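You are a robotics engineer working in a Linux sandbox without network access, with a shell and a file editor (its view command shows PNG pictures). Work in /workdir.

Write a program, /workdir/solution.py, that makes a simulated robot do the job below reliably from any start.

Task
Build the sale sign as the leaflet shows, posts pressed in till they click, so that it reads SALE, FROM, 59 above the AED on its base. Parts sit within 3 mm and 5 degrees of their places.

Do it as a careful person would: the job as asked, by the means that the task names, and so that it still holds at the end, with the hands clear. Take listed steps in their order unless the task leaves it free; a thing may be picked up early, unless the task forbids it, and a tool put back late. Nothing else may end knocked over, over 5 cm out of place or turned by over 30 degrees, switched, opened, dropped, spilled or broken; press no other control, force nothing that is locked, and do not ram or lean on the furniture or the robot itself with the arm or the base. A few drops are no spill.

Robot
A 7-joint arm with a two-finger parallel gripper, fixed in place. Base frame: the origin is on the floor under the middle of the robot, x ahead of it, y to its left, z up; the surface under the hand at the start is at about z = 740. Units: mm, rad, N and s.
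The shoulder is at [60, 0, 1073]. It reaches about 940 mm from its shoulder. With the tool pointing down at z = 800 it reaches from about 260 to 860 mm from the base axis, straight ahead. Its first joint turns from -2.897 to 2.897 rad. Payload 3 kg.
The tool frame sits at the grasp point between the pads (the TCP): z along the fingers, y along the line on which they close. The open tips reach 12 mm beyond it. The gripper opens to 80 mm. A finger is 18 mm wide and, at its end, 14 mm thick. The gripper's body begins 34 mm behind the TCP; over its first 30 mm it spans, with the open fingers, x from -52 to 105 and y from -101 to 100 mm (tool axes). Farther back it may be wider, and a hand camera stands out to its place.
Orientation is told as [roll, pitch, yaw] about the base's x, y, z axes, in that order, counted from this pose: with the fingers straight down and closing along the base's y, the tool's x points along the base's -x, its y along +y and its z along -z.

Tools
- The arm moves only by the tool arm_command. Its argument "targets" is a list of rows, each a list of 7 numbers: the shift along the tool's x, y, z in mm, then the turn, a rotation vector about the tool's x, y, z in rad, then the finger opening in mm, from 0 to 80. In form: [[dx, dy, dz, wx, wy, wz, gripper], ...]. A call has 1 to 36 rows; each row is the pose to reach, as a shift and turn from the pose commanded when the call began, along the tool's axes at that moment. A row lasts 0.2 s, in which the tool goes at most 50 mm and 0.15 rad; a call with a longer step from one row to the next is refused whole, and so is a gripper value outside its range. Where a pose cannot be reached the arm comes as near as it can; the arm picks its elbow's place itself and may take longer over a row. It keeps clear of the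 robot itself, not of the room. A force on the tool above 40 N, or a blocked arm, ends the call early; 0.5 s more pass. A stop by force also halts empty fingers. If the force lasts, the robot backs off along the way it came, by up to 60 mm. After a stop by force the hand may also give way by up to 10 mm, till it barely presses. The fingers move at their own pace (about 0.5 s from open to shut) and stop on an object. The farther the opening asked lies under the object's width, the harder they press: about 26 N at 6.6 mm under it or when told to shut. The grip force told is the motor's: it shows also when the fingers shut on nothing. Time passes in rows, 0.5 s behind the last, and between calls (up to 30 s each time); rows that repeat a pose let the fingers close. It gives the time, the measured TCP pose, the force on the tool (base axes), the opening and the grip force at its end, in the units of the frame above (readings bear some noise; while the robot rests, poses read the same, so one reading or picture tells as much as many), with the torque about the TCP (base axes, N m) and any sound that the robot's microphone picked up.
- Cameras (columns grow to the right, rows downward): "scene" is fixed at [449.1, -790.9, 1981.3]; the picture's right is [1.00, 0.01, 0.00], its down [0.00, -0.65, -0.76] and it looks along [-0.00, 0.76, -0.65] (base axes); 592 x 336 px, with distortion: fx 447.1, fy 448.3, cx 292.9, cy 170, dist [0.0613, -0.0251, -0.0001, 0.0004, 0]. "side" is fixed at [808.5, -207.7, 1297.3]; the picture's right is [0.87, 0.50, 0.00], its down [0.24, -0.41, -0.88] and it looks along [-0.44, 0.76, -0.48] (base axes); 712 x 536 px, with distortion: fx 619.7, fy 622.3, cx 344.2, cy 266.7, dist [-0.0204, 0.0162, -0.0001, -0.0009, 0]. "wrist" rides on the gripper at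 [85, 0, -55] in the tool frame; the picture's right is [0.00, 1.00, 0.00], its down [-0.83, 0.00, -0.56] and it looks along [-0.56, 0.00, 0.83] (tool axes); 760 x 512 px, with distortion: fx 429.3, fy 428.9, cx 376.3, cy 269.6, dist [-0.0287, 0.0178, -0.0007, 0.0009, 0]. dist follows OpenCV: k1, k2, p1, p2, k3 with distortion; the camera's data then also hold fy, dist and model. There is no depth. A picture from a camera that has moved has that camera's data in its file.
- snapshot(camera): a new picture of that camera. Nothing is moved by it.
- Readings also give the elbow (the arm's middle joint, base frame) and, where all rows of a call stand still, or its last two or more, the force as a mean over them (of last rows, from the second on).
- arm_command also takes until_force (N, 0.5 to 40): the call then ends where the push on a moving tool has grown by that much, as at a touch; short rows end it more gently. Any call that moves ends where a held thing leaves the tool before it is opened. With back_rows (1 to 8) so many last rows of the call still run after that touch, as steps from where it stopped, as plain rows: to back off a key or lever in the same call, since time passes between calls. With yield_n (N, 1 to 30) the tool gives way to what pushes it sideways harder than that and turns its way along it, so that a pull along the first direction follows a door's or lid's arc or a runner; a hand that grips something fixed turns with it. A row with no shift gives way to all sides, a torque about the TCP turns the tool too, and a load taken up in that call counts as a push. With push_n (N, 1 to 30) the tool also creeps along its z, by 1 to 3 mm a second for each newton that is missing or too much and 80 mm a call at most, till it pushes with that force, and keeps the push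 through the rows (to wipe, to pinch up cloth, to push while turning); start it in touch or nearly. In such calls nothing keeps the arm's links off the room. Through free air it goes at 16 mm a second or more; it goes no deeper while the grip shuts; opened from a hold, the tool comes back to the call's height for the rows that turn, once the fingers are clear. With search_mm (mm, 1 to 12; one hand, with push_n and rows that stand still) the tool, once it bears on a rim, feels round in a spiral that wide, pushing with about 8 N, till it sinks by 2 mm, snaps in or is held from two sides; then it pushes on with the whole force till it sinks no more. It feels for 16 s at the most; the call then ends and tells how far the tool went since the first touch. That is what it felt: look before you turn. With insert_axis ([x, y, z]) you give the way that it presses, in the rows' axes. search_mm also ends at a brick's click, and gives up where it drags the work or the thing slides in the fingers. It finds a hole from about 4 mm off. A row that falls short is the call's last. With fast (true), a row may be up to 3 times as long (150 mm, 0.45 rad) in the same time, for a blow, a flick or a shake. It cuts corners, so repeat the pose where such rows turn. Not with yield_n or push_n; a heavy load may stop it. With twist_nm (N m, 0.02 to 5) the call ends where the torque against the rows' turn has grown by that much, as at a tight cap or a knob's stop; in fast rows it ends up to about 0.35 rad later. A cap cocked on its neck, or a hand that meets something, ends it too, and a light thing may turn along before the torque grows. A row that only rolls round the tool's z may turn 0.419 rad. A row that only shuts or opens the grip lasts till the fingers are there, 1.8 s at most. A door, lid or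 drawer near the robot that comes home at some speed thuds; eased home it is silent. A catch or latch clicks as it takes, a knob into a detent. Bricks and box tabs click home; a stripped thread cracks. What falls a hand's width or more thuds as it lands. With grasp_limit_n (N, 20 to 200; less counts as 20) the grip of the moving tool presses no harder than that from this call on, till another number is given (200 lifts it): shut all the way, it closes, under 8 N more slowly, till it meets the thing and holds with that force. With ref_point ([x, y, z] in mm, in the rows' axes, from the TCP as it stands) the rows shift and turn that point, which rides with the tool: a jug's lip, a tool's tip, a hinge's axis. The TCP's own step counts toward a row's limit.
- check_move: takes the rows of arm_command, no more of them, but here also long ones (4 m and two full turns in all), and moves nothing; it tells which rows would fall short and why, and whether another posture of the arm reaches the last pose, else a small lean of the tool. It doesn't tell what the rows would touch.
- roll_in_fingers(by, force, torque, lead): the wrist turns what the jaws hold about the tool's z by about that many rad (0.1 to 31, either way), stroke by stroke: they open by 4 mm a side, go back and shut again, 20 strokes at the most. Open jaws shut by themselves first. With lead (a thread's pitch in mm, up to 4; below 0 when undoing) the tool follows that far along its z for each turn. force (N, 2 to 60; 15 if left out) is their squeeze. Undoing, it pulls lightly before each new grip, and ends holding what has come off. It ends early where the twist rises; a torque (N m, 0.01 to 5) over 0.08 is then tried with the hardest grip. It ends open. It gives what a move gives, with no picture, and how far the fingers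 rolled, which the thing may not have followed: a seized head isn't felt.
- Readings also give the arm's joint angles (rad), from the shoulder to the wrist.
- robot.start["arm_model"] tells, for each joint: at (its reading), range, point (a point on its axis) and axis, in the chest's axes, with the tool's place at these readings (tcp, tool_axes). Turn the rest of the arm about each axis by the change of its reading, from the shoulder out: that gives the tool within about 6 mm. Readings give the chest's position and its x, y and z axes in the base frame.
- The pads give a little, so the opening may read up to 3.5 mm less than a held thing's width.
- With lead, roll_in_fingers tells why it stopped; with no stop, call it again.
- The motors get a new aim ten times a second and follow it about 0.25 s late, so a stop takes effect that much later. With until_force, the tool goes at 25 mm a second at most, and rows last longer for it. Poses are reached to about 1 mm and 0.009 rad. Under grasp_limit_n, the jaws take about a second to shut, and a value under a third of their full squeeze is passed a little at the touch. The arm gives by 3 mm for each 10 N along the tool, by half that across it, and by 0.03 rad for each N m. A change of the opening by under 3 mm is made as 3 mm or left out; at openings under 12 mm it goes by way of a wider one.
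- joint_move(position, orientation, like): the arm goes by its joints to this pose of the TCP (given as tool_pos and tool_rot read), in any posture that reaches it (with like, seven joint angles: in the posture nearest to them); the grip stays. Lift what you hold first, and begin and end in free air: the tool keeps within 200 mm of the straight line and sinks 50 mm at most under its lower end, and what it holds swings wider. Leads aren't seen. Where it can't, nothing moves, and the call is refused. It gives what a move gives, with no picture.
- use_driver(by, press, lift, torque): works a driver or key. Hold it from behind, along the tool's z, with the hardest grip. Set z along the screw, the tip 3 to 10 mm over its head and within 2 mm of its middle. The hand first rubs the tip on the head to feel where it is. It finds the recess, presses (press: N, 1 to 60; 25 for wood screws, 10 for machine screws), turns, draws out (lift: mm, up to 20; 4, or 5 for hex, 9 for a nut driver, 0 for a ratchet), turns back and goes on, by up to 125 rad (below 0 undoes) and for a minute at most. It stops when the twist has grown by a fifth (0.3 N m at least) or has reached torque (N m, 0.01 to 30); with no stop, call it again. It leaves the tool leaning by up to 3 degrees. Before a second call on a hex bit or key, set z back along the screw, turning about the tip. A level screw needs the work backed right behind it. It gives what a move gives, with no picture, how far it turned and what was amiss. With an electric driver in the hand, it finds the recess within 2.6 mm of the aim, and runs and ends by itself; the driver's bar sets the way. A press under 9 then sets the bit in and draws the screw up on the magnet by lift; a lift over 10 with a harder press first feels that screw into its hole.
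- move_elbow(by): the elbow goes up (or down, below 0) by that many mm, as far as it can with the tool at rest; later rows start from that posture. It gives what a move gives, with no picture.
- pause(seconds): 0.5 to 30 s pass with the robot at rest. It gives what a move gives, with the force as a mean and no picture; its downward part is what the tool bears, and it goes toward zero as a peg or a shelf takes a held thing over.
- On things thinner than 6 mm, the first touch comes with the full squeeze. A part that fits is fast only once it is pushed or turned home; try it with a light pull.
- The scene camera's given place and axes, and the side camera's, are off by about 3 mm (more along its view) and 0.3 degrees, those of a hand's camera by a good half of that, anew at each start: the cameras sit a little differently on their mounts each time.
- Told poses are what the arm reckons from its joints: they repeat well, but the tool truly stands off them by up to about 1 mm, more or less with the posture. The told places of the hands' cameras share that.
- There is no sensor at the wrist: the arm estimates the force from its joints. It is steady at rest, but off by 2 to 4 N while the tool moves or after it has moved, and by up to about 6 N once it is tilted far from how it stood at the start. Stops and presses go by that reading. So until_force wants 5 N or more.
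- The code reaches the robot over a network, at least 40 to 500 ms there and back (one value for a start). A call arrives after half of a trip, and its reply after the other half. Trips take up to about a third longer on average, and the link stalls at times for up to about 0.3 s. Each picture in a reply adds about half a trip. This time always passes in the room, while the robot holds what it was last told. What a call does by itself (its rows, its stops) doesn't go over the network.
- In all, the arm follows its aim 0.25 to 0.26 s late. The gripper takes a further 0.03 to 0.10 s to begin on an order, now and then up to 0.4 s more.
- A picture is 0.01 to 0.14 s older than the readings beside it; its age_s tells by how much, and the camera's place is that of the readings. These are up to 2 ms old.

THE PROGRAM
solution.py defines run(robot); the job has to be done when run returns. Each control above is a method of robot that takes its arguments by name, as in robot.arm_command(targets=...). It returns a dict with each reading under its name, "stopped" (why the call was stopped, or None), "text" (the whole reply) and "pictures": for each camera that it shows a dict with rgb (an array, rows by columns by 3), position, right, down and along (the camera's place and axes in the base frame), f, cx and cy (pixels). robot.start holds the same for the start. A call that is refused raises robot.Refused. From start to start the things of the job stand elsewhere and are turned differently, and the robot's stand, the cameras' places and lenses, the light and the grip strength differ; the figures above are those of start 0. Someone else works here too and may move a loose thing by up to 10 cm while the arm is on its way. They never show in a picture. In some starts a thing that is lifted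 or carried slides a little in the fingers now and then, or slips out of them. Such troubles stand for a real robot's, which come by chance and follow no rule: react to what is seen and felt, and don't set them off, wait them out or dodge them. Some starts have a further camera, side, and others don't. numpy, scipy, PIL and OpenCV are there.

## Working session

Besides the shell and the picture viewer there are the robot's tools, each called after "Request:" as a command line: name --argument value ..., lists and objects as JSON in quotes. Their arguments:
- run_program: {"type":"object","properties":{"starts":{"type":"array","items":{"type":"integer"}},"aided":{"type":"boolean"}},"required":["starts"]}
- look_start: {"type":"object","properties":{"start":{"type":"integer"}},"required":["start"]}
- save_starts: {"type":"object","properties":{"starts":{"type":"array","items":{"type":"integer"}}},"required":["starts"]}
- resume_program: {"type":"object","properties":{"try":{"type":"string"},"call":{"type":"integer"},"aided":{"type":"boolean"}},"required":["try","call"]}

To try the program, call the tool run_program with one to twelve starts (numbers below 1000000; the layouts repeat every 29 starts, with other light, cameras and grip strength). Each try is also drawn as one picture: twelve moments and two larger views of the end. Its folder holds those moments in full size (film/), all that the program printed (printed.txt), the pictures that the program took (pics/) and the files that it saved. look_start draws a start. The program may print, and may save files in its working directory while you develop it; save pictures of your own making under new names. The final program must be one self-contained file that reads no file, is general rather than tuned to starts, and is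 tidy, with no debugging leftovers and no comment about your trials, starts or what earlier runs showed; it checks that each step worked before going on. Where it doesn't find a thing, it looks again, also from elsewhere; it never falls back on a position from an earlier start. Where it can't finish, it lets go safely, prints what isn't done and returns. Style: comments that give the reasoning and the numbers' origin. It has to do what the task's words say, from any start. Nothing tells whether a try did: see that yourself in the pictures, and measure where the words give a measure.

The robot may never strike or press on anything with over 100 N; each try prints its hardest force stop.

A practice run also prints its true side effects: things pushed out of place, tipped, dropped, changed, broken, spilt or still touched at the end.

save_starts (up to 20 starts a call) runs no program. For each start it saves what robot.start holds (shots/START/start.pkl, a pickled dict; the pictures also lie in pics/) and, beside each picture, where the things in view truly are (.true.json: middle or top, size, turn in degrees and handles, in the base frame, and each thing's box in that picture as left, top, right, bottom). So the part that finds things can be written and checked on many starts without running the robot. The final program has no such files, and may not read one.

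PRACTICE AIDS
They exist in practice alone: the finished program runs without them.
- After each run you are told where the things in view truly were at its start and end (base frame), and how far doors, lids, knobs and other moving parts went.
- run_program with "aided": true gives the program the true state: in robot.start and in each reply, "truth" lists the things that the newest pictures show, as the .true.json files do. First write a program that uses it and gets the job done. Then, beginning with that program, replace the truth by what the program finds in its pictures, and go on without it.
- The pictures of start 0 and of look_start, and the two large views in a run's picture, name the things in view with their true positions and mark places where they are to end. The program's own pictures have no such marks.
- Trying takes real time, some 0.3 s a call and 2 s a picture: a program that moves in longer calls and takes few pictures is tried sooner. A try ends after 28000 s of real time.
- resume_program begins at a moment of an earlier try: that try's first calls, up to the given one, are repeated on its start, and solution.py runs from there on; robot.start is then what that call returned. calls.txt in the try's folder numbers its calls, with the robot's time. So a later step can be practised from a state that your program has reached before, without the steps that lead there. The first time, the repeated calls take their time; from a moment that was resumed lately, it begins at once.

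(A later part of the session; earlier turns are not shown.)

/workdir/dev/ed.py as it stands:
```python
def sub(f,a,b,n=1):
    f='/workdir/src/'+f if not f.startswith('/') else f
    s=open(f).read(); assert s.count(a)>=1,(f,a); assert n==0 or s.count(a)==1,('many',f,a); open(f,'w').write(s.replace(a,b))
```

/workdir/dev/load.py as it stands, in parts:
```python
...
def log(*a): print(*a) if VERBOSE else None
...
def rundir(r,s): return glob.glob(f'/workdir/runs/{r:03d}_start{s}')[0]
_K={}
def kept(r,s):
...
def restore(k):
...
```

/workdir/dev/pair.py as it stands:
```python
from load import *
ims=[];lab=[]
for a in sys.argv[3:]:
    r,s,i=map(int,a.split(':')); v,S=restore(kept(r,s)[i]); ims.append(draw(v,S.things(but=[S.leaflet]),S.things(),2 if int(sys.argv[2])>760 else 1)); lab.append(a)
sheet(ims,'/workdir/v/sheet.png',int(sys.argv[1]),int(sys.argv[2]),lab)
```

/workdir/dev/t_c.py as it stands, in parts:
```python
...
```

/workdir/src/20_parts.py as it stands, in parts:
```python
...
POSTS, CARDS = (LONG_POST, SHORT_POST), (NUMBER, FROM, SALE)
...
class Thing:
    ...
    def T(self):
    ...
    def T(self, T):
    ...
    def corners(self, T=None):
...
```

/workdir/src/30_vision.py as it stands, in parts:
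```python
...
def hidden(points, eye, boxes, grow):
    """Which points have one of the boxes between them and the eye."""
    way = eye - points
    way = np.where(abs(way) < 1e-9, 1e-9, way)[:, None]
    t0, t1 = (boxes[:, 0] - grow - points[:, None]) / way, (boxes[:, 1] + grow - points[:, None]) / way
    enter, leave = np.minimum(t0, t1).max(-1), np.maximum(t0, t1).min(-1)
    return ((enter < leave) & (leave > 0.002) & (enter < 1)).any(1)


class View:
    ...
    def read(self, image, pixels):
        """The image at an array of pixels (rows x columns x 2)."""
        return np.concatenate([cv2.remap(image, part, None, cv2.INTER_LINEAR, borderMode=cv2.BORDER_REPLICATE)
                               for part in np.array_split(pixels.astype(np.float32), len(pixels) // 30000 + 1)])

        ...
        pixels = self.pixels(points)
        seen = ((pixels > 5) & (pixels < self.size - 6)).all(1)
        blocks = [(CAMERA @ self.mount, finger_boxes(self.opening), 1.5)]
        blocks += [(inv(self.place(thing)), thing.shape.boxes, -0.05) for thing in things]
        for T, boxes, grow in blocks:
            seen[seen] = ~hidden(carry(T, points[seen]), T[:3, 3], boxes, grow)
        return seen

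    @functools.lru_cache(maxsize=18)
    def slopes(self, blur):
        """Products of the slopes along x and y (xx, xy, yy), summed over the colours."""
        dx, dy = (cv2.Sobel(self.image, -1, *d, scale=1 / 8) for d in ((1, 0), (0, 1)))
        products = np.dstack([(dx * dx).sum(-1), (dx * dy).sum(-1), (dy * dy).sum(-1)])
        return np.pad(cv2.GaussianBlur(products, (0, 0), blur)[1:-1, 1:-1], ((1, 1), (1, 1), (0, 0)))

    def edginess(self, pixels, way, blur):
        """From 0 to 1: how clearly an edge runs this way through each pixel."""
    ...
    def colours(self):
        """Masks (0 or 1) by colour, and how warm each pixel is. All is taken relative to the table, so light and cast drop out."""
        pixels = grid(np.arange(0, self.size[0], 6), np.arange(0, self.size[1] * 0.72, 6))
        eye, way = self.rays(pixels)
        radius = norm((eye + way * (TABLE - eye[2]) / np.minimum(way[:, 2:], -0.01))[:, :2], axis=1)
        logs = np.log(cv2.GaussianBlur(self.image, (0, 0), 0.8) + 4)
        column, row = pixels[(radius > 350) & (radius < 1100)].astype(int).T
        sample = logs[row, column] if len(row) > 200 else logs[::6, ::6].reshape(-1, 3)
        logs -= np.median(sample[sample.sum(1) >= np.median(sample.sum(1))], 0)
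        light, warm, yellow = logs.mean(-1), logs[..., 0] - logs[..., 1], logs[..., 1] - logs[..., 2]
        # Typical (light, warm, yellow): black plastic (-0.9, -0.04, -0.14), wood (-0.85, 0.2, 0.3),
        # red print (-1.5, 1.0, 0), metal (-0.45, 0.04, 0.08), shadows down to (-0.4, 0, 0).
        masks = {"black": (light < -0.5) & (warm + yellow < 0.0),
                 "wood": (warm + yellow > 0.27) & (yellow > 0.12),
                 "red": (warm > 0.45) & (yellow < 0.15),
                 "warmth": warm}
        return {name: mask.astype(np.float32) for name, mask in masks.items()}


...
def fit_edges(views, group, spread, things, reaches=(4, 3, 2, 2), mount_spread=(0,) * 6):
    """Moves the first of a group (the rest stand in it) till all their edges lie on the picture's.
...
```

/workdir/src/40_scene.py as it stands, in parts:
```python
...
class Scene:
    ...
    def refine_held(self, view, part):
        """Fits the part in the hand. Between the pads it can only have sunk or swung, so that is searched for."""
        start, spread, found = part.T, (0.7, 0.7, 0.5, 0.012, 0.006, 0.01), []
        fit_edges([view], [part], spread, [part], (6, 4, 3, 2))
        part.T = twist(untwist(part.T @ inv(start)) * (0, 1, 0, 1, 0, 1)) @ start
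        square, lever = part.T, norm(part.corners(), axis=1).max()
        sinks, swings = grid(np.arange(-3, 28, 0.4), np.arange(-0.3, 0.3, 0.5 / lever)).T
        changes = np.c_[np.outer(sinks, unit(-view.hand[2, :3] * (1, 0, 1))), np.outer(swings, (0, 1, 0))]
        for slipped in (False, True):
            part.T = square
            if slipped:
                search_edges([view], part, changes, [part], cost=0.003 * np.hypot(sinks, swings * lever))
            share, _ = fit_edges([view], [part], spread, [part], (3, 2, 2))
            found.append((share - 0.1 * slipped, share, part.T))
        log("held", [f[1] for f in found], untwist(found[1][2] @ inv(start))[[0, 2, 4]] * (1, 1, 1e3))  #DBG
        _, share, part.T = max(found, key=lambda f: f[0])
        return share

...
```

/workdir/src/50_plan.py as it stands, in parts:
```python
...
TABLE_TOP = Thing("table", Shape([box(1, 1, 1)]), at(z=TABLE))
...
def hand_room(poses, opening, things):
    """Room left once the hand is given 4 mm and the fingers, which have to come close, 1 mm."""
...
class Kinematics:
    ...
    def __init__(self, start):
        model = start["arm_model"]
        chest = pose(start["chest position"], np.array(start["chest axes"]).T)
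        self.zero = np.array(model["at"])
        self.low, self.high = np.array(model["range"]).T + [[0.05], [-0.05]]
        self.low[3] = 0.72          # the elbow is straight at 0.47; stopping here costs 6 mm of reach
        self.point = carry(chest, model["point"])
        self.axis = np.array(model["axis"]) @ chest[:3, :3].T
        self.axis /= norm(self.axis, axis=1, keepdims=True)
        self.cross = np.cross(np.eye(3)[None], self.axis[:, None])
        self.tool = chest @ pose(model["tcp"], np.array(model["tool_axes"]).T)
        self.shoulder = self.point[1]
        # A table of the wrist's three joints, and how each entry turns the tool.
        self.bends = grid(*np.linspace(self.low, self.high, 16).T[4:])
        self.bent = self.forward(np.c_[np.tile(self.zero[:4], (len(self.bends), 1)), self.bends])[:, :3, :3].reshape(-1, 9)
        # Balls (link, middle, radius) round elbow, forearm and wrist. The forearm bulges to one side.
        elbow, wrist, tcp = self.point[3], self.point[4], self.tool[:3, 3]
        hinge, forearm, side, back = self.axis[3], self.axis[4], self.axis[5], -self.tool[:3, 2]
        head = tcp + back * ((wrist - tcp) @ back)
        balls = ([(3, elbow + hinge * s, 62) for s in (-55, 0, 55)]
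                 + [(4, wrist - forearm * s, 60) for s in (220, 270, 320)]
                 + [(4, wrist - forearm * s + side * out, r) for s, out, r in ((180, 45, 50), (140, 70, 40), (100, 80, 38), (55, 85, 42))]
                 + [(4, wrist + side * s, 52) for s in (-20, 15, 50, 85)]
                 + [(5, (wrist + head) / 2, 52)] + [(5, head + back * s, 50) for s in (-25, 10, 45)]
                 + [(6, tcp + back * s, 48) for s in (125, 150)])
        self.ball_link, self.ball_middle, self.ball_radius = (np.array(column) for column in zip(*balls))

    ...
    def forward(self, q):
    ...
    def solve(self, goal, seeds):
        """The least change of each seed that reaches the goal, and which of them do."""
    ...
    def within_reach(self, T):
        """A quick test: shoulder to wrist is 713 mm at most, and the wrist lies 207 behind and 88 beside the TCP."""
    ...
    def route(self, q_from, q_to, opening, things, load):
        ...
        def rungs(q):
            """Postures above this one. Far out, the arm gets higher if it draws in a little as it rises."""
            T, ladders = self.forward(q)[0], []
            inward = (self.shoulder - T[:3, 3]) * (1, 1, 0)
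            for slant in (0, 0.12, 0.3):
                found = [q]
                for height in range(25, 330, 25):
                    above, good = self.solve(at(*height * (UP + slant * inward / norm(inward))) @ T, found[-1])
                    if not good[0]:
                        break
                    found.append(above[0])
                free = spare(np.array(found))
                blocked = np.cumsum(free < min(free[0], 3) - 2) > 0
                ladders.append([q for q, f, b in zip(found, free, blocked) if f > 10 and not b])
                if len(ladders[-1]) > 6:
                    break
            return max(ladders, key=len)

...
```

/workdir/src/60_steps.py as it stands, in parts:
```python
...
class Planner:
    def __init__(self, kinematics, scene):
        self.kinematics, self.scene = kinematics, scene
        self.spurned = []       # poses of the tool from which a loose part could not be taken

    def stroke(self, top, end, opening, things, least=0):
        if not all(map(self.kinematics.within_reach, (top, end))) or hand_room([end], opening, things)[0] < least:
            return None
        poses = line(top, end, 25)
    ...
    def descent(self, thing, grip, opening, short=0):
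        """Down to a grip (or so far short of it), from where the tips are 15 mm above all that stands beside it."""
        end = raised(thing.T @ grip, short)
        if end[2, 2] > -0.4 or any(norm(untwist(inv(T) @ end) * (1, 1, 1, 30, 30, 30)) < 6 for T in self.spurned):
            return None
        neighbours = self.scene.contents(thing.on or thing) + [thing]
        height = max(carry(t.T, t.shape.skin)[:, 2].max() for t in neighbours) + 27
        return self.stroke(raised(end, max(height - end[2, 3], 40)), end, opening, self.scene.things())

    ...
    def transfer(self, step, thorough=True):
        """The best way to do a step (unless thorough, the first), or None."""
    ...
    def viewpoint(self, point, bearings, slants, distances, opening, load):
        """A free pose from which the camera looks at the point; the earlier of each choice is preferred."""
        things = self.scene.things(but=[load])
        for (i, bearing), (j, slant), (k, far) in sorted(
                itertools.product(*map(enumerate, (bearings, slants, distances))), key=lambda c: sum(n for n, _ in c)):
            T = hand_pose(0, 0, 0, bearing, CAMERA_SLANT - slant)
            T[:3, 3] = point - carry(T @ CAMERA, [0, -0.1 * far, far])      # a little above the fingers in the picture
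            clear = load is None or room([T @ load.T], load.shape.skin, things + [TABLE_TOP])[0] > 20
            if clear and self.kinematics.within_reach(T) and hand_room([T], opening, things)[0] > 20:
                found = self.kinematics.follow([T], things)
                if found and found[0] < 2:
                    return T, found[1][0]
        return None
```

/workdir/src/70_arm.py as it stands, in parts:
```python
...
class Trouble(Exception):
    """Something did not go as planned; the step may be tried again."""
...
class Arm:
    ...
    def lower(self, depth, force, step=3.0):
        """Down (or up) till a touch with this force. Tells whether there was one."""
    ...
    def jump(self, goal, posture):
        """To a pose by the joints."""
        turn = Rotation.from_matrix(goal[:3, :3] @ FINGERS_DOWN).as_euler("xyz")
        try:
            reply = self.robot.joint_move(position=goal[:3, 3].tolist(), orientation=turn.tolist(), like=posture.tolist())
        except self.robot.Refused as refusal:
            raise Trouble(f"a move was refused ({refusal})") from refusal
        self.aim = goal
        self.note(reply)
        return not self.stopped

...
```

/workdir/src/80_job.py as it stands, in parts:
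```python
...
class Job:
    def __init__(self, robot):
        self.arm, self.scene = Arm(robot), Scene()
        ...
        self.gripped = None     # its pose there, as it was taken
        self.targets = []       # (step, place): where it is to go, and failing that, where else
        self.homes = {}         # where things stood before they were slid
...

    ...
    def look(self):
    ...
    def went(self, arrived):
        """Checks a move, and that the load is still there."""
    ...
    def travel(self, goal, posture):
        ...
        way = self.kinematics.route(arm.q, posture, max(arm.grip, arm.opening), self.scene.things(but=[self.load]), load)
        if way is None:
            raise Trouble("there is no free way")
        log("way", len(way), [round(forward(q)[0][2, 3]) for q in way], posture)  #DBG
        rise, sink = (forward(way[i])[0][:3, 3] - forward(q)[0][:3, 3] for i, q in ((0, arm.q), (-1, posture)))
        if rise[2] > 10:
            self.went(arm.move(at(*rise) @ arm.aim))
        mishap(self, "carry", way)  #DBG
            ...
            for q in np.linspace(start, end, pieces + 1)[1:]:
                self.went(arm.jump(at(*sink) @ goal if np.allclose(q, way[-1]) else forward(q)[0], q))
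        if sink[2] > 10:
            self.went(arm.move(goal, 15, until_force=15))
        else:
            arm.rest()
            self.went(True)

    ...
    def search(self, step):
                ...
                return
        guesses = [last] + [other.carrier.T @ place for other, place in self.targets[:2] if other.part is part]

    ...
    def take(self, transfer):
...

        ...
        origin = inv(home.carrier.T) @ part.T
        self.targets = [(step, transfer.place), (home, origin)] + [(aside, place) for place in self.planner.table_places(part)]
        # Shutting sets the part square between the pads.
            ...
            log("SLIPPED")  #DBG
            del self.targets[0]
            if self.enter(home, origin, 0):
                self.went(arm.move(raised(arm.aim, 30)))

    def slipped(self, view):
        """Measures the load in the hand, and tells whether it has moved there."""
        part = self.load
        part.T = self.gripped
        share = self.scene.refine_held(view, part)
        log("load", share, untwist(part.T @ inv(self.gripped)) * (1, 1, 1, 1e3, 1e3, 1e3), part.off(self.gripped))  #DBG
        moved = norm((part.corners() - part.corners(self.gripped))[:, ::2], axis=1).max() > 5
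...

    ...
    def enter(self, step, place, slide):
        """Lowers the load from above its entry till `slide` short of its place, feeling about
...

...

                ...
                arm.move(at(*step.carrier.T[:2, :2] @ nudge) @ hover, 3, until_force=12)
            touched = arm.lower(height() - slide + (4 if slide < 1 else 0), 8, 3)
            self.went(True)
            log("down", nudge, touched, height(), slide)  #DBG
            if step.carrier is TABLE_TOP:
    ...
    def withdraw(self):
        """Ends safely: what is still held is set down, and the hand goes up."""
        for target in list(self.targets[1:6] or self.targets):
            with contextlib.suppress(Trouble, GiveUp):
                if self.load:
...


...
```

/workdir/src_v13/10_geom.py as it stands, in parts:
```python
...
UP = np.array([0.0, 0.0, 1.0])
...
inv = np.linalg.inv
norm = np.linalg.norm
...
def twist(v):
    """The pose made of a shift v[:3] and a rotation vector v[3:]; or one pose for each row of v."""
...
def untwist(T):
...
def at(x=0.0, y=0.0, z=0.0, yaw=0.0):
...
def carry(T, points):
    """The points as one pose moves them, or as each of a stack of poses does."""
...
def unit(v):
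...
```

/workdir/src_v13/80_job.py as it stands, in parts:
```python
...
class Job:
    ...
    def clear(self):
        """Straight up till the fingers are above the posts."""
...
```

```bash
cd /workdir/dev && cat > /tmp/e1.py <<'EOF'
from ed import sub
sub('30_vision.py','@functools.lru_cache(maxsize=18)','@functools.lru_cache(maxsize=8)')
sub('30_vision.py','''        return np.concatenate([cv2.remap(image, part,''','''        image = np.asarray(image, np.float32)
        return np.concatenate([cv2.remap(image, part,''')
sub('30_vision.py','''        masks = {"black": (light < -0.5) & (warm + yellow < 0.0),
                 "wood": (warm + yellow > 0.27) & (yellow > 0.12),
                 "red": (warm > 0.45) & (yellow < 0.15),
                 "warmth": warm}
        return {name: mask.astype(np.float32) for name, mask in masks.items()}
''','''        return {"black": (light < -0.5) & (warm + yellow < 0.0),
                "wood": (warm + yellow > 0.27) & (yellow > 0.12),
                "red": (warm > 0.45) & (yellow < 0.15),
                "warmth": warm}
''')
sub('30_vision.py','"""Masks (0 or 1) by colour,','"""Masks by colour,')
sub('30_vision.py','''    way = eye - points
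    way = np.where(abs(way) < 1e-9, 1e-9, way)[:, None]
    t0,''','''    if len(points) > 10000:     # in halves, to spare memory
        return np.concatenate([hidden(half, eye, boxes, grow) for half in np.array_split(points, 2)])
    way = eye - points
    way = np.where(abs(way) < 1e-9, 1e-9, way)[:, None]
    t0,''')
EOF
python /tmp/e1.py 2>&1 || (cp /tmp/e1.py . && python e1.py; rm e1.py); python t_mem2.py
```

```text
Traceback (most recent call last):
  File "/tmp/e1.py", line 1, in <module>
    from ed import sub
ModuleNotFoundError: No module named 'ed'
import (84, 84, '40848')
kept (90, 116, '46308')
views (137, 137, '90784')
leaflet (184, 240, '133504')
base (253, 253, '200196')
card rack (253, 253, '200196')
post holder (257, 257, '204756')
top bar (257, 257, '204756')
base (294, 294, '241236')
card rack (297, 297, '243916')
post holder (297, 297, '243916')
top bar (297, 297, '243916')
```

```bash
cd /workdir/dev && sed -i 's/^def rss(): return/import tracemalloc; tracemalloc.start()\ndef rss():\n    m=tracemalloc.get_traced_memory(); tracemalloc.reset_peak()\n    return (m[0]\/\/10**6,m[1]\/\/10**6),/' t_mem2.py && python t_mem2.py
```

```text
import ((0, 0), 84, 84, '40868')
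kept ((5, 33), 90, 117, '46684')
views ((40, 45), 138, 138, '91160')
leaflet ((41, 45), 152, 223, '101512')
base ((80, 101), 219, 223, '166680')
card rack ((80, 104), 219, 223, '166680')
post holder ((85, 106), 224, 224, '171240')
top bar ((85, 109), 224, 224, '171240')
base ((118, 144), 265, 265, '212280')
card rack ((118, 144), 265, 265, '212280')
post holder ((118, 144), 265, 265, '212280')
top bar ((118, 143), 265, 265, '212280')
```

```bash
cd /workdir/runs && for d in 020_start{0,1,2,3,4,5} 021_start{6,7,8,9}; do [ -f $d/log.txt ] && echo $d && awk '/==/{n=$4" "$5} / load /{gsub(/[\[\]]/,""); printf "%s:%s,%s,%s | ", substr(n,1,4),$6,$8,$10} END{print ""}' $d/log.txt; done
```

```text
020_start0
firs:-0.21,-1.66,-2.86 | firs:-0.27,-0.49,6.91 | shor:-0.20,-0.70,-3.76 | shor:-0.19,-0.62,-3.30 | seco:-0.21,-1.71,-1.94 | seco:-0.19,-0.77,-3.28 | 5 :-0.39,-4.64,6.80 | 5 :-0.24,-2.59,-2.61 | 9 :-0.51,-0.37,6.39 | 9 :-0.25,-0.85,1.69 | FROM:-0.43,2.01,2.51 | FROM:-0.04,-14.2,-3.01 | SALE:-0.20,1.77,-1.67 | SALE:-0.14,-11.7,-2.06 | top :-0.19,5.18,0.17 | top :-0.19,3.54,0.10 | 
020_start1
firs:0.36,-0.59,2.13 | firs:0.41,0.51,-2.16 | shor:0.41,-3.61,-4.20 | shor:0.42,-1.52,-4.44 | seco:0.39,-0.88,-0.26 | seco:0.36,0.21,0.92 | 5 :0.30,5.20,1.21 | 5 :0.33,0.61,0.97 | 9 :0.33,-0.30,-2.41 | 9 :0.32,-0.19,-0.96 | FROM:0.33,0.57,-2.13 | FROM:0.38,1.89,-2.47 | SALE:0.32,0.26,1.21 | SALE:0.36,-8.54,1.16 | top :0.35,1.94,-6.26 | top :0.39,0.26,-5.61 | 
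020_start2
firs:0.36,2.95,0.02 | firs:0.32,2.54,2.45 | shor:0.33,-0.73,-2.05 | shor:0.36,-1.48,-4.50 | seco:0.33,-1.77,-1.00 | seco:0.30,-0.48,3.37 | 5 :0.31,1.65,-0.48 | 5 :0.29,0.90,-1.48 | 9 :0.31,2.04,1.03 | 9 :0.26,0.96,-0.40 | FROM:0.35,0.59,-1.61 | FROM:0.24,-0.87,0.37 | SALE:0.30,-0.16,0.84 | SALE:0.27,0.11,0.58 | top :0.29,-0.78,2.98 | top :0.46,-1.27,-1.58 | 
020_start3
firs:-0.22,-3.81,2.67 | firs:-0.23,-2.72,2.84 | shor:-0.20,-5.83,2.90 | shor:-0.23,-6.81,0.99 | shor:-0.25,-5.20,3.74 | seco:-0.23,-0.18,0.15 | seco:-0.21,-0.22,0.07 | 5 :-0.17,-1.68,1.62 | 5 :-0.22,-4.64,-0.43 | 9 :-0.57,-1.24,11.8 | 9 :-0.39,-1.95,8.23 | FROM:-0.41,1.57,6.27 | FROM:-0.40,3.19,5.38 | SALE:-0.27,-9.50,-0.16 | SALE:-0.13,2.19,1.49 | SALE:-0.03,-22.8,6.14 | top :-0.24,1.60,-4.47 | top :-0.23,-4.34,-4.15 | 
020_start4
firs:0.28,-1.25,-3.67 | firs:0.24,-0.15,0.92 | shor:0.36,-4.72,-8.69 | shor:0.25,-3.07,2.46 | seco:0.24,-1.35,-0.72 | seco:0.20,0.11,5.40 | 5 :0.25,-3.10,-0.68 | 5 :0.19,-1.18,2.63 | 9 :0.25,-1.18,-1.70 | 9 :0.20,-1.42,1.19 | FROM:0.26,3.23,2.52 | FROM:0.21,-1.65,1.83 | SALE:0.20,-0.13,-0.23 | SALE:0.35,1.32,1.01 | top :0.21,3.66,1.28 | top :0.22,1.74,1.82 | 
020_start5
firs:0.13,-2.57,2.45 | firs:0.10,-1.62,3.12 | shor:0.27,6.93,-7.87 | shor:0.13,3.78,0.29 | seco:0.21,1.83,-4.19 | seco:0.09,1.62,3.78 | 5 :0.11,0.19,-3.23 | 5 :0.05,1.33,1.61 | 9 :0.03,4.18,4.00 | 9 :0.03,-1.30,0.52 | FROM:0.16,-2.57,-3.53 | FROM:0.02,-2.52,-0.28 | SALE:0.16,1.89,0.80 | SALE:0.23,2.62,0.08 | top :0.18,0.86,-9.52 | top :0.18,1.28,-8.46 | 
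021_start6
firs:-0.26,-0.89,0.80 | firs:-0.27,-1.03,2.50 | shor:-0.24,-3.85,1.96 | shor:-0.26,-4.36,2.00 | seco:-0.22,0.94,-0.90 | seco:-0.33,-0.92,5.61 | 5 :-0.30,-1.40,2.96 | 5 :-0.32,-0.94,3.92 | 9 :-0.24,-5.99,-2.42 | 9 :-0.35,-6.16,-1.38 | FROM:-0.34,-0.69,2.48 | FROM:-0.21,1.65,1.31 | SALE:-0.28,-2.76,-1.53 | SALE:-0.41,-5.50,0.07 | top :-0.27,-0.98,2.61 | top :-0.29,1.09,2.85 | 
021_start7
firs:-0.18,-1.18,0.60 | firs:-0.18,-1.16,-0.87 | shor:-0.31,-7.18,7.84 | shor:-0.18,-0.99,-0.76 | shor:-0.21,-0.10,4.19 | seco:-0.16,1.86,-2.84 | seco:-0.19,-0.19,-1.14 | 5 :0.00,-9.64,-10.2 | 5 :-0.21,-1.03,2.10 | 9 :-0.21,-0.76,-3.20 | 9 :-0.18,-1.85,-2.36 | FROM:-0.12,-1.08,-1.07 | FROM:-0.20,1.23,1.22 | SALE:-0.22,0.69,-1.28 | SALE:-0.15,-0.34,-1.02 | top :-0.15,3.17,-4.94 | top :-0.17,1.55,-3.80 | 
021_start8
firs:0.15,2.87,-3.32 | firs:0.06,0.35,3.33 | shor:0.12,-0.17,-1.14 | shor:0.12,-0.52,-2.13 | seco:0.14,2.41,-3.74 | seco:0.03,1.73,8.08 | 5 :0.09,-0.72,0.61 | 5 :0.07,0.26,3.05 | 9 :0.04,0.27,3.29 | 9 :0.09,0.08,0.54 | FROM:0.03,1.62,2.20 | FROM:0.10,-1.84,-0.29 | SALE:0.08,0.43,0.08 | 
021_start9
firs:-0.14,-0.36,-2.74 | firs:-0.16,-0.48,0.67 | shor:-0.10,-1.87,-2.27 | shor:-0.15,-1.69,2.04 | seco:-0.12,1.20,-3.66 | seco:-0.16,0.80,-1.64 | 5 :-0.05,0.90,-1.35 | 5 :-0.06,-5.40,-8.76 | 9 :-0.26,-1.85,-1.96 | 9 :-0.05,-3.14,-5.32 | FROM:-0.23,0.25,0.46 | FROM:-0.07,-1.88,-0.61 | SALE:-0.02,-3.49,-6.30 | SALE:-0.03,-13.6,1.14 | top :-0.17,-1.26,0.53 | top :-0.13,-4.60,-0.80 | 
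```

```bash
cd /workdir/dev && cat > e.py <<'EOF'
from ed import sub
sub('40_scene.py','''        """Fits the part in the hand. Between the pads it can only have sunk or swung, so that is searched for."""
        start, spread, found = part.T, (0.7, 0.7, 0.5, 0.012, 0.006, 0.01), []
        fit_edges([view], [part], spread, [part], (6, 4, 3, 2))
        part.T = twist(untwist(part.T @ inv(start)) * (0, 1, 0, 1, 0, 1)) @ start
        square, lever = part.T, norm(part.corners(), axis=1).max()
''','''        """Fits the part in the hand. Between the pads it can only have sunk or swung, so that is searched for.

        Only a post is also fitted across the pads: the camera sees a card edge on, and the bar is too dark.
        """
        start, spread, found = part.T, (0.7, 0, 0.5, 0, 0.006, 0), []
        if part.shape in POSTS:
            spread = (0.7, 0.7, 0.5, 0.012, 0.006, 0.01)
            fit_edges([view], [part], spread, [part], (6, 4, 3, 2))
            part.T = twist(untwist(part.T @ inv(start)) * (0, 1, 0, 1, 0, 1)) @ start
        square, lever = part.T, norm(part.corners(), axis=1).max()
''')
sub('40_scene.py','''            share, _ = fit_edges([view], [part], spread, [part], (3, 2, 2))
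            found.append''','''            share, _ = fit_edges([view], [part], spread, [part], (3, 2, 2) if slipped else (4, 3, 2, 2))
            found.append''')
sub('80_job.py','''        part.T = self.gripped
        share = self.scene.refine_held(view, part)
''','''        part.T = at(y=np.median(self.sides or [0])) @ self.gripped
        share = self.scene.refine_held(view, part)
        if part.shape in POSTS and share > 0.6:
            self.sides.append(carry(part.T @ inv(self.gripped), [0, 0, 30])[1])
''')
sub('80_job.py','''        self.targets = []       # (step''','''        self.sides = []         # where the camera saw the middle between the pads, along the tool's y
        self.targets = []       # (step''')
EOF
python e.py; grep -n "load " ../runs/020_start0/log.txt | head -20; cat > t_held.py <<'EOF'
from load import *
import load
for r,s in [(20,0),(20,3),(21,7),(22,28)]:
    K=kept(r,s); L=open(rundir(r,s)+'/log.txt').read().split('\n')
    idx=[int(l.split('#')[1].split()[0]) for l in L if ' load ' in l]; sides=[]
    for i in idx:
        v,S=restore(K[i]); part=[p for p in S.parts+[S.bar] if p.held][0]; g=part.T
        if norm(untwist(g)[:3])<0: pass
        part.T=at(y=np.median(sides or [0]))@g; sh=S.refine_held(v,part)
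        if part.shape in POSTS and sh>.6: sides.append(carry(part.T@inv(g),[0,0,30])[1])
        print(r,s,i,part.name[:6],round(sh,2),(untwist(part.T@inv(g))*(1,1,1,1e3,1e3,1e3)).round(1),np.round(sides[-1:],2))
    load._K.clear()
EOF
python t_held.py
```

```text
33:   73 #13 load 0.75 [0.02 -0.21 -0.03 -1.66 -0.11 -2.86] 0.27
36:   79 #14 load 0.72 [-0.06 -0.27 0.01 -0.49 -0.29 6.91] 0.38
51:  105 #18 load 0.77 [0.14 -0.20 0.26 -0.70 -6.30 -3.76] 0.56
54:  114 #19 load 0.72 [0.14 -0.19 0.21 -0.62 -6.24 -3.30] 0.53
69:  137 #23 load 0.72 [0.11 -0.21 0.05 -1.71 -1.48 -1.94] 0.30
72:  148 #24 load 0.72 [0.25 -0.19 0.01 -0.77 -1.07 -3.28] 0.37
94:  199 #30 load 0.71 [0.14 -0.39 -0.23 -4.64 2.16 6.80] 0.71
97:  206 #31 load 0.85 [0.17 -0.24 -0.34 -2.59 4.19 -2.61] 0.74
113:  241 #36 load 0.84 [0.01 -0.51 -0.04 -0.37 -0.66 6.39] 0.76
116:  249 #37 load 0.97 [0.12 -0.25 -0.11 -0.85 -1.56 1.69] 0.39
132:  284 #42 load 0.99 [0.04 -0.43 -0.15 2.01 -3.88 2.51] 0.89
135:  291 #43 load 0.79 [0.36 -0.04 -0.96 -14.2 -9.62 -3.01] 1.99
151:  318 #48 load 0.94 [-0.26 -0.20 -0.06 1.77 -3.36 -1.67] 0.66
154:  325 #49 load 0.81 [-0.25 -0.14 -0.04 -11.7 -3.44 -2.06] 0.91
169:  355 #54 load 0.82 [0.08 -0.19 -0.19 5.18 -3.25 0.17] 0.72
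172:  366 #55 load 0.78 [0.08 -0.19 -0.18 3.54 -3.41 0.10] 0.70
20 0 13 first  0.75 [ 0.  -0.2 -0.  -1.6 -0.1 -2.8] [-0.16]
20 0 14 first  0.68 [-0.   0.  -0.   1.  -0.2 -1.2] [-0.]
20 0 18 short  0.77 [ 0.1 -0.2  0.3 -0.7 -6.2 -3.7] [-0.18]
20 0 19 short  0.74 [ 0.1  0.  -0.1  0.1 -1.2  0.5] [0.]
20 0 23 second 0.71 [ 0.1 -0.2  0.1 -1.7 -1.8 -2.4] [-0.15]
20 0 24 second 0.72 [ 0.2  0.  -0.   1.   0.3 -1.7] [-0.01]
20 0 30 5 0.69 [ 0.1 -0.1 -0.2  0.   2.   0. ] [-0.01]
20 0 31 5 0.77 [ 0.1 -0.1 -0.2 -0.   1.8 -0. ] [-0.01]
20 0 36 9 0.77 [ 0.1 -0.1 -0.1 -0.  -1.1  0. ] [-0.01]
20 0 37 9 0.67 [-0.2 -0.1  0.3  0.   0.2 -0. ] [-0.01]
20 0 42 FROM 0.4 [ 0.  -0.1 -0.1 -0.  -3.8 -0. ] [-0.01]
20 0 43 FROM 0.83 [-0.  -0.1  0.2  0.  -1.3  0. ] [-0.01]
20 0 48 SALE 0.79 [-0.3 -0.1 -0.   0.  -3.3  0. ] [-0.01]
20 0 49 SALE 0.56 [-0.1 -0.1 -0.3 -0.   3.7  0. ] [-0.01]
20 0 54 top ba 0.71 [ 0.  -0.1 -0.   0.  -4.8  0. ] [-0.01]
20 0 55 top ba 0.8 [-0.  -0.1  0.1  0.  -1.8  0. ] [-0.01]
20 3 15 first  0.68 [ 0.3 -0.2  0.1 -3.8 -1.   2.7] [-0.11]
20 3 16 first  0.74 [ 0.2 -0.  -0.1  1.1 -0.   0.1] [-0.04]
20 3 20 short  0.63 [-0.  -0.2 14.4 -5.8 58.2  2.9] [-0.02]
20 3 23 short  0.75 [ 0.4 -0.2 -0.2 -6.8 -0.6  0.9] [-0.03]
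20 3 24 short  0.76 [ 0.1 -0.  -0.1  1.6 -1.3  2.9] [-0.06]
20 3 28 second 0.71 [ 0.2 -0.2  0.  -0.2 -0.6  0.2] [-0.22]
20 3 29 second 0.68 [-0.   0.  -0.  -0.  -2.8 -0. ] [0.02]
20 3 33 5 0.87 [  0.2  -0.   -0.8   0.  -14.2   0. ] [0.02]
20 3 34 5 0.82 [ 0.3 -0.  -0.4 -0.  12.4  0. ] [0.02]
20 3 41 9 0.81 [ 0.  -0.  -0.2  0.  -4.8 -0. ] [0.02]
20 3 42 9 0.84 [-0.3 -0.  -0.1 -0.   3.8 -0. ] [0.02]
20 3 47 FROM 0.74 [ 0.4 -0.  -0.4  0.  -0.3  0. ] [0.02]
20 3 48 FROM 0.92 [ 0.2 -0.  -0.1 -0.  -0.9 -0. ] [0.02]
20 3 53 SALE 0.81 [  0.5  -0.    8.4  -0.  130.    0. ] [0.02]
20 3 56 SALE 0.84 [-0.1 -0.   0.1  0.  -5.1 -0. ] [0.02]
20 3 57 SALE 0.76 [-0.1 -0.  -0.3 -0.   2.7  0. ] [0.02]
20 3 62 top ba 0.6 [-0.1 -0.  -0.8  0.   7.1  0. ] [0.02]
20 3 63 top ba 0.72 [ 0.1 -0.   0.2  0.  -3.2 -0. ] [0.02]
21 7 13 first  0.75 [ 0.1 -0.2  0.  -1.2  0.   0.6] [-0.14]
21 7 14 first  0.78 [ 0.2 -0.  -0.1  0.  -0.7 -1.6] [-0.01]
21 7 18 short  0.65 [ 0.1 -0.3  6.7 -7.2 60.7  8.1] [-0.08]
21 7 21 short  0.84 [ 0.1 -0.2 -0.  -1.  -0.9 -0.7] [-0.15]
21 7 22 short  0.75 [-0.  -0.   0.   0.9 -0.3  4.9] [-0.06]
21 7 26 second 0.81 [ 0.2 -0.2  0.   1.9 -1.  -2.9] [-0.21]
21 7 27 second 0.8 [-0.  -0.   0.  -2.   0.1  1.3] [0.03]
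21 7 32 5 0.56 [ 0.7 -0.1  0.2  0.  -0.3  0. ] [0.03]
21 7 33 5 0.79 [-0.2 -0.1 -0.1  0.   0.2  0. ] [0.03]
21 7 38 9 0.53 [ 0.1 -0.1 -0.  -0.  -0.  -0. ] [0.03]
21 7 39 9 0.73 [-0.2 -0.1 -0.2  0.   4.4  0. ] [0.03]
21 7 44 FROM 0.74 [ 0.2 -0.1 -0.2  0.   2.4  0. ] [0.03]
21 7 45 FROM 0.84 [ 0.1 -0.1 -0.2 -0.  -1.3  0. ] [0.03]
21 7 50 SALE 0.81 [ 0.6 -0.1 -0.1  0.   5.2  0. ] [0.03]
21 7 51 SALE 0.71 [ 0.1 -0.1 -0.   0.   0.   0. ] [0.03]
21 7 57 top ba 0.54 [-0.4 -0.1  0.6 -0.  -7.3 -0. ] [0.03]
21 7 58 top ba 0.65 [-0.  -0.1  0.4  0.   1.4  0. ] [0.03]
22 28 13 first  0.7 [-0.1 -0.6 -0.2 -3.5 -1.  -2.5] [-0.48]
22 28 14 first  0.7 [ 0.1 -0.  -0.1  1.2  1.1  2.8] [-0.06]
22 28 18 short  0.75 [-0.  -0.6 -0.1 -1.5 -5.5 -2.2] [-0.54]
22 28 19 short  0.69 [ 0.3 -0.  -0.2  0.2 -2.9  4.7] [-0.03]
22 28 23 second 0.66 [ 0.1 -0.6  0.  -3.5 -1.4 -2.7] [-0.49]
22 28 24 second 0.73 [-0.1 -0.   0.1  0.7  0.6  4.2] [-0.05]
22 28 28 5 0.52 [ 0.1 -0.3  0.2  0.  -1.4  0. ] [-0.05]
22 28 29 5 0.72 [ 0.3 -0.3 -0.1 -0.   3.5  0. ] [-0.05]
22 28 34 9 0.47 [-0.4 -0.3  0.1 -0.  -1.6 -0. ] [-0.05]
22 28 35 9 0.72 [-0.2 -0.3 -0.2  0.   2.2  0. ] [-0.05]
22 28 40 FROM 0.49 [-0.1 -0.3  0.1 -0.  -2.3  0. ] [-0.05]
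22 28 41 FROM 0.29 [-0.  -0.3  0.1  0.  -1.3 -0. ] [-0.05]
22 28 54 FROM 0.66 [-0.9 -0.3  2.7  0.   4.4  0. ] [-0.05]
22 28 55 FROM 0.38 [ 0.  -0.3  0.   0.   0.6 -0. ] [-0.05]
22 28 60 SALE 0.47 [-0.3 -0.3  0.2 -0.  -2.9  0. ] [-0.05]
22 28 61 SALE 0.45 [-0.1 -0.3 -0.4  0.   4.9 -0. ] [-0.05]
22 28 74 SALE 0.42 [-0.  -0.3  0.3  0.  -3.6  0. ] [-0.05]
22 28 75 SALE 0.5 [-0.1 -0.3 -0.1  0.   1.3 -0. ] [-0.05]
22 28 80 top ba 0.74 [-0.2 -0.3  0.2  0.  -4.5  0. ] [-0.05]
22 28 81 top ba 0.57 [ 0.2 -0.3 -0.5  0.  -1.4  0. ] [-0.05]
```

```bash
cd /workdir/runs && grep -n -B6 -A3 "refused" 022_start18/log.txt | cut -c1-330 | head -40; grep -n -B8 -A2 "no free way" 022_start24/log.txt | cut -c1-250 | head -30
```

```text
86-  124 #19 lies None True [0.00 1.00 0.00] [802.2 -17.5 748.0]
87-  124 #19 plan table 1.19 [0.00 9.56 181.0] [-0.00 -0.92 0.39] [398.0 -30.0 8.00] [0.39 -0.00 -0.92]
88-  137 #19 way 2 (938 798) [0.02 1.05 -0.14 1.22 -0.33 0.65 -1.98]
89-  144 #20 check first long post 0.63 [-0.78 0.00 -1.15 0.00 4.06 0.00]
90-  148 #21 grasp off [0.62 -1.01 0.21 -1.71 -0.08 -3.89] 21.60
91-  150 #21 way 2 (793 843) [-0.04 0.53 0.15 2.16 2.03 -0.12 1.17]
92:  157 #21 TROUBLE a move was refused (it found no way there; nothing moved)
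93-  157 #21 way 2 (852 793) [-0.04 0.53 0.15 2.16 2.03 -0.12 1.17]
94:  157 #21 TROUBLE a move was refused (it found no way there; nothing moved)
95-  157 #21 way 2 (852 793) [-0.04 0.53 0.15 2.16 2.03 -0.12 1.17]
96:  157 #21 TROUBLE a move was refused (it found no way there; nothing moved)
97-  157 #21 way 2 (852 793) [-0.04 0.53 0.15 2.16 2.03 -0.12 1.17]
98:  157 #21 TROUBLE a move was refused (it found no way there; nothing moved)
99-  157 #21 way 2 (852 793) [-0.04 0.53 0.15 2.16 2.03 -0.12 1.17]
100:  157 #21 TROUBLE a move was refused (it found no way there; nothing moved)
101-  157 #21 way 2 (852 793) [-0.04 0.53 0.15 2.16 2.03 -0.12 1.17]
102:  157 #21 TROUBLE a move was refused (it found no way there; nothing moved)
103-  157 #21 way 2 (852 793) [-0.04 0.53 0.15 2.16 2.03 -0.12 1.17]
104:  157 #21 TROUBLE a move was refused (it found no way there; nothing moved)
105-  157 #21 way 2 (852 793) [-0.04 0.53 0.15 2.16 2.03 -0.12 1.17]
106:  157 #21 TROUBLE a move was refused (it found no way there; nothing moved)
107-  157 #21 way 2 (852 793) [-0.04 0.53 0.15 2.16 2.03 -0.12 1.17]
108:  157 #21 TROUBLE a move was refused (it found no way there; nothing moved)
109-  157 #21 way 2 (852 793) [-0.04 0.53 0.15 2.16 2.03 -0.12 1.17]
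110:  157 #21 TROUBLE a move was refused (it found no way there; nothing moved)
111-  157 #21 way 2 (852 793) [-0.04 0.53 0.15 2.16 2.03 -0.12 1.17]
112:  157 #21 TROUBLE a move was refused (it found no way there; nothing moved)
113-  157 #21 way 2 (852 793) [-0.04 0.53 0.15 2.16 2.03 -0.12 1.17]
114:  157 #21 TROUBLE a move was refused (it found no way there; nothing moved)
115-  157 #21 way 2 (852 793) [-0.04 0.53 0.15 2.16 2.03 -0.12 1.17]
116:  157 #21 TROUBLE a move was refused (it found no way there; nothing moved)
117-  157 #21 way 2 (852 793) [-0.04 0.53 0.15 2.16 2.03 -0.12 1.17]
118:  157 #21 TROUBLE a move was refused (it found no way there; nothing moved)
119-  157 #21 way 2 (852 793) [-0.04 0.53 0.15 2.16 2.03 -0.12 1.17]
120:  157 #21 TROUBLE a move was refused (it found no way there; nothing moved)
121-  157 #21 way 2 (852 793) [-0.04 0.53 0.15 2.16 2.03 -0.12 1.17]
122:  157 #21 TROUBLE a move was refused (it found no way there; nothing moved)
123-  157 #21 way 2 (852 793) [-0.04 0.53 0.15 2.16 2.03 -0.12 1.17]
124:  157 #21 TROUBLE a move was refused (it found no way there; nothing moved)
125-  157 #21 way 2 (852 793) [-0.04 0.53 0.15 2.16 2.03 -0.12 1.17]
227-  506 #74 held (0.99 0.99) [-0.17 -0.37 -2.61]
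228-  506 #74 load 0.99 [-0.26 0.20 -0.33 3.11 -1.89 -2.98] 0.65
229-  506 #74 way 2 (1060 921) [1.89 0.68 -0.20 1.97 -1.80 1.31 -3.60]
230-  522 #75 held (0.86 0.85) [-0.67 -0.23 -0.01]
231-  522 #75 load 0.86 [-0.29 0.24 -0.31 7.02 -1.29 -2.09] 0.68
232-  522 #75 off [10.9 0.15 0.97 2.68 3.53 -5.16]
233-  526 #76 down [0.00 0.00] True -0.46 0.00
234-  528 #76 search SALE [166.7 648.9 824.0]
235:  528 #76 TROUBLE there is no free way
236-  528 #76 search SALE [166.7 648.9 824.0]
237:  528 #76 TROUBLE there is no free way
238-  528 #76 search SALE [166.7 648.9 824.0]
239:  528 #76 TROUBLE there is no free way
240-  528 #76 search SALE [166.7 648.9 824.0]
241:  528 #76 TROUBLE there is no free way
242-  528 #76 search SALE [166.7 648.9 824.0]
243:  528 #76 TROUBLE there is no free way
244-  528 #76 search SALE [166.7 648.9 824.0]
245:  528 #76 TROUBLE there is no free way
246-  528 #76 search SALE [166.7 648.9 824.0]
247:  528 #76 TROUBLE there is no free way
248-  528 #76 search SALE [166.7 648.9 824.0]
249:  528 #76 TROUBLE there is no free way
250-  528 #76 search SALE [166.7 648.9 824.0]
251:  528 #76 TROUBLE there is no free way
252-  528 #76 search SALE [166.7 648.9 824.0]
253:  528 #76 TROUBLE there is no free way
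254-  528 #76 search SALE [166.7 648.9 824.0]
255:  528 #76 TROUBLE there is no free way
256-  528 #76 search SALE [166.7 648.9 824.0]
```

```bash
cd /workdir/dev && cat > e.py <<'EOF'
from ed import sub
sub('80_job.py','''            touched = arm.lower(height() - slide + (4 if slide < 1 else 0), 8, 3)
            self.went(True)
''','''            touched = False
            if step.carrier is scene.base and not post:
                # Where a card or the bar catches on a post, it swings in the fingers with hardly any force.
                touched = arm.lower(height() - step.entry + 9, 8, 3)
                self.went(True)
                if self.slipped(self.look()):
                    return False
            touched = touched or arm.lower(height() - slide + (4 if slide < 1 else 0), 8, 3)
            self.went(True)
''')
sub('80_job.py','''        self.targets = [(step, transfer.place), (home, origin)] + [''','''        self.targets = [(step, transfer.place)] * 2 + [(home, origin)] + [''')
sub('80_job.py','''            del self.targets[0]
            if self.enter(home''','''            del self.targets[:2]
            if self.enter(home''')
sub('80_job.py','for other, place in self.targets[:2] if other.part is part]','for other, place in self.targets[:3] if other.part is part and other.carrier is not TABLE_TOP]')
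sub('80_job.py','''        for target in list(self.targets[1:6] or self.targets):
''','''        for target in [target for target in self.targets if target[0].carrier is not self.scene.base][:5]:
''')
sub('50_plan.py','''stopping here costs 6 mm of reach
''','''stopping here costs 6 mm of reach
        self.low[5] = 0.25          # at 0 the fifth and seventh axes are parallel, and the wrist loses a freedom
''')
sub('50_plan.py','''            """Postures above this one. Far out, the arm gets higher if it draws in a little as it rises."""
            T, ladders = self.forward(q)[0], []
            inward = (self.shoulder - T[:3, 3]) * (1, 1, 0)
            for slant in (0, 0.12, 0.3):
                found = [q]
                for height in range(25, 330, 25):
                    above, good = self.solve(at(*height * (UP + slant * inward / norm(inward))) @ T, found[-1])
''','''            """Postures above this one. Far out the arm gets higher if it draws in, and a leaning hand may have to back out."""
            T, ladders = self.forward(q)[0], []
            inward = unit((self.shoulder - T[:3, 3]) * (1, 1, 0))
            for way in (UP, UP + 0.12 * inward, UP + 0.3 * inward, unit(UP - T[:3, 2]), unit(UP + inward), -T[:3, 2]):
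                found = [q]
                for height in range(25, 330, 25):
                    above, good = self.solve(at(*height * way) @ T, found[-1])
''')
sub('50_plan.py','''                if len(ladders[-1]) > 6:
                    break
''','''                if len(ladders[-1]) > (6 if len(ladders) < 3 else 2):
                    break
''')
sub('80_job.py','''        if way is None:
            raise Trouble("there is no free way")
''','''        if way is None:
            self.planner.spurned.append(goal)
            raise Trouble("there is no free way")
''')
sub('80_job.py','        if rise[2] > 10:\n','        if norm(rise) > 10:\n')
sub('80_job.py','        if sink[2] > 10:\n','        if norm(sink) > 10:\n')
sub('80_job.py','''                self.went(arm.jump(at(*sink) @ goal if np.allclose(q, way[-1]) else forward(q)[0], q))
''','''                try:
                    self.went(arm.jump(at(*sink) @ goal if np.allclose(q, way[-1]) else forward(q)[0], q))
                except arm.robot.Refused as refusal:
                    self.planner.spurned.append(goal)
                    raise Trouble(f"a move was refused ({refusal})") from refusal
''')
sub('70_arm.py','''        try:
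            reply = self.robot.joint_move(position=goal[:3, 3].tolist(), orientation=turn.tolist(), like=posture.tolist())
        except self.robot.Refused as refusal:
            raise Trouble(f"a move was refused ({refusal})") from refusal
''','''        reply = self.robot.joint_move(position=goal[:3, 3].tolist(), orientation=turn.tolist(), like=posture.tolist())
''')
sub('60_steps.py','''        self.spurned = []       # poses of the tool from which a loose part could not be taken

    def stroke(self, top, end, opening, things, least=0):
        if not all(map(self.kinematics.within_reach, (top, end))) or hand_room([end], opening, things)[0] < least:
''','''        self.spurned = []       # poses that the tool did not get to

    def open_to(self, T):
        return self.kinematics.within_reach(T) and all(norm(untwist(inv(S) @ T) * (1, 1, 1, 30, 30, 30)) > 6 for S in self.spurned)

    def stroke(self, top, end, opening, things, least=0):
        if not (self.open_to(top) and self.open_to(end)) or hand_room([end], opening, things)[0] < least:
''')
sub('60_steps.py','''        if end[2, 2] > -0.4 or any(norm(untwist(inv(T) @ end) * (1, 1, 1, 30, 30, 30)) < 6 for T in self.spurned):
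''','''        if end[2, 2] > -0.4:
''')
sub('60_steps.py','if clear and self.kinematics.within_reach(T) and','if clear and self.open_to(T) and')
EOF
python e.py; for c in "22 13 -1" "22 21 -1" "22 27 -1" "22 23 -1"; do python t_c.py $c; done; python pair.py 2 700 22:13:-1 22:21:-1 22:27:-1 22:23:-1
```

```text
9 [0.54 0.84 0.  ] [500.03 405.92 759.22] False
none 3.2032113075256348
shift None 15.147897243499756
FROM [ 0.03 -0.97  0.23] [483.07 579.18 753.86] True
none 2.6815667152404785
shift None 42.67334270477295
9 [0. 1. 0.] [348.7 588.3 741.5] False
none 1.289414405822754
shift None 3.843754291534424
SALE [0.   0.03 1.  ] [388.85 429.22 797.05] False
none 1.4240443706512451
shift None 6.31122899055481
```

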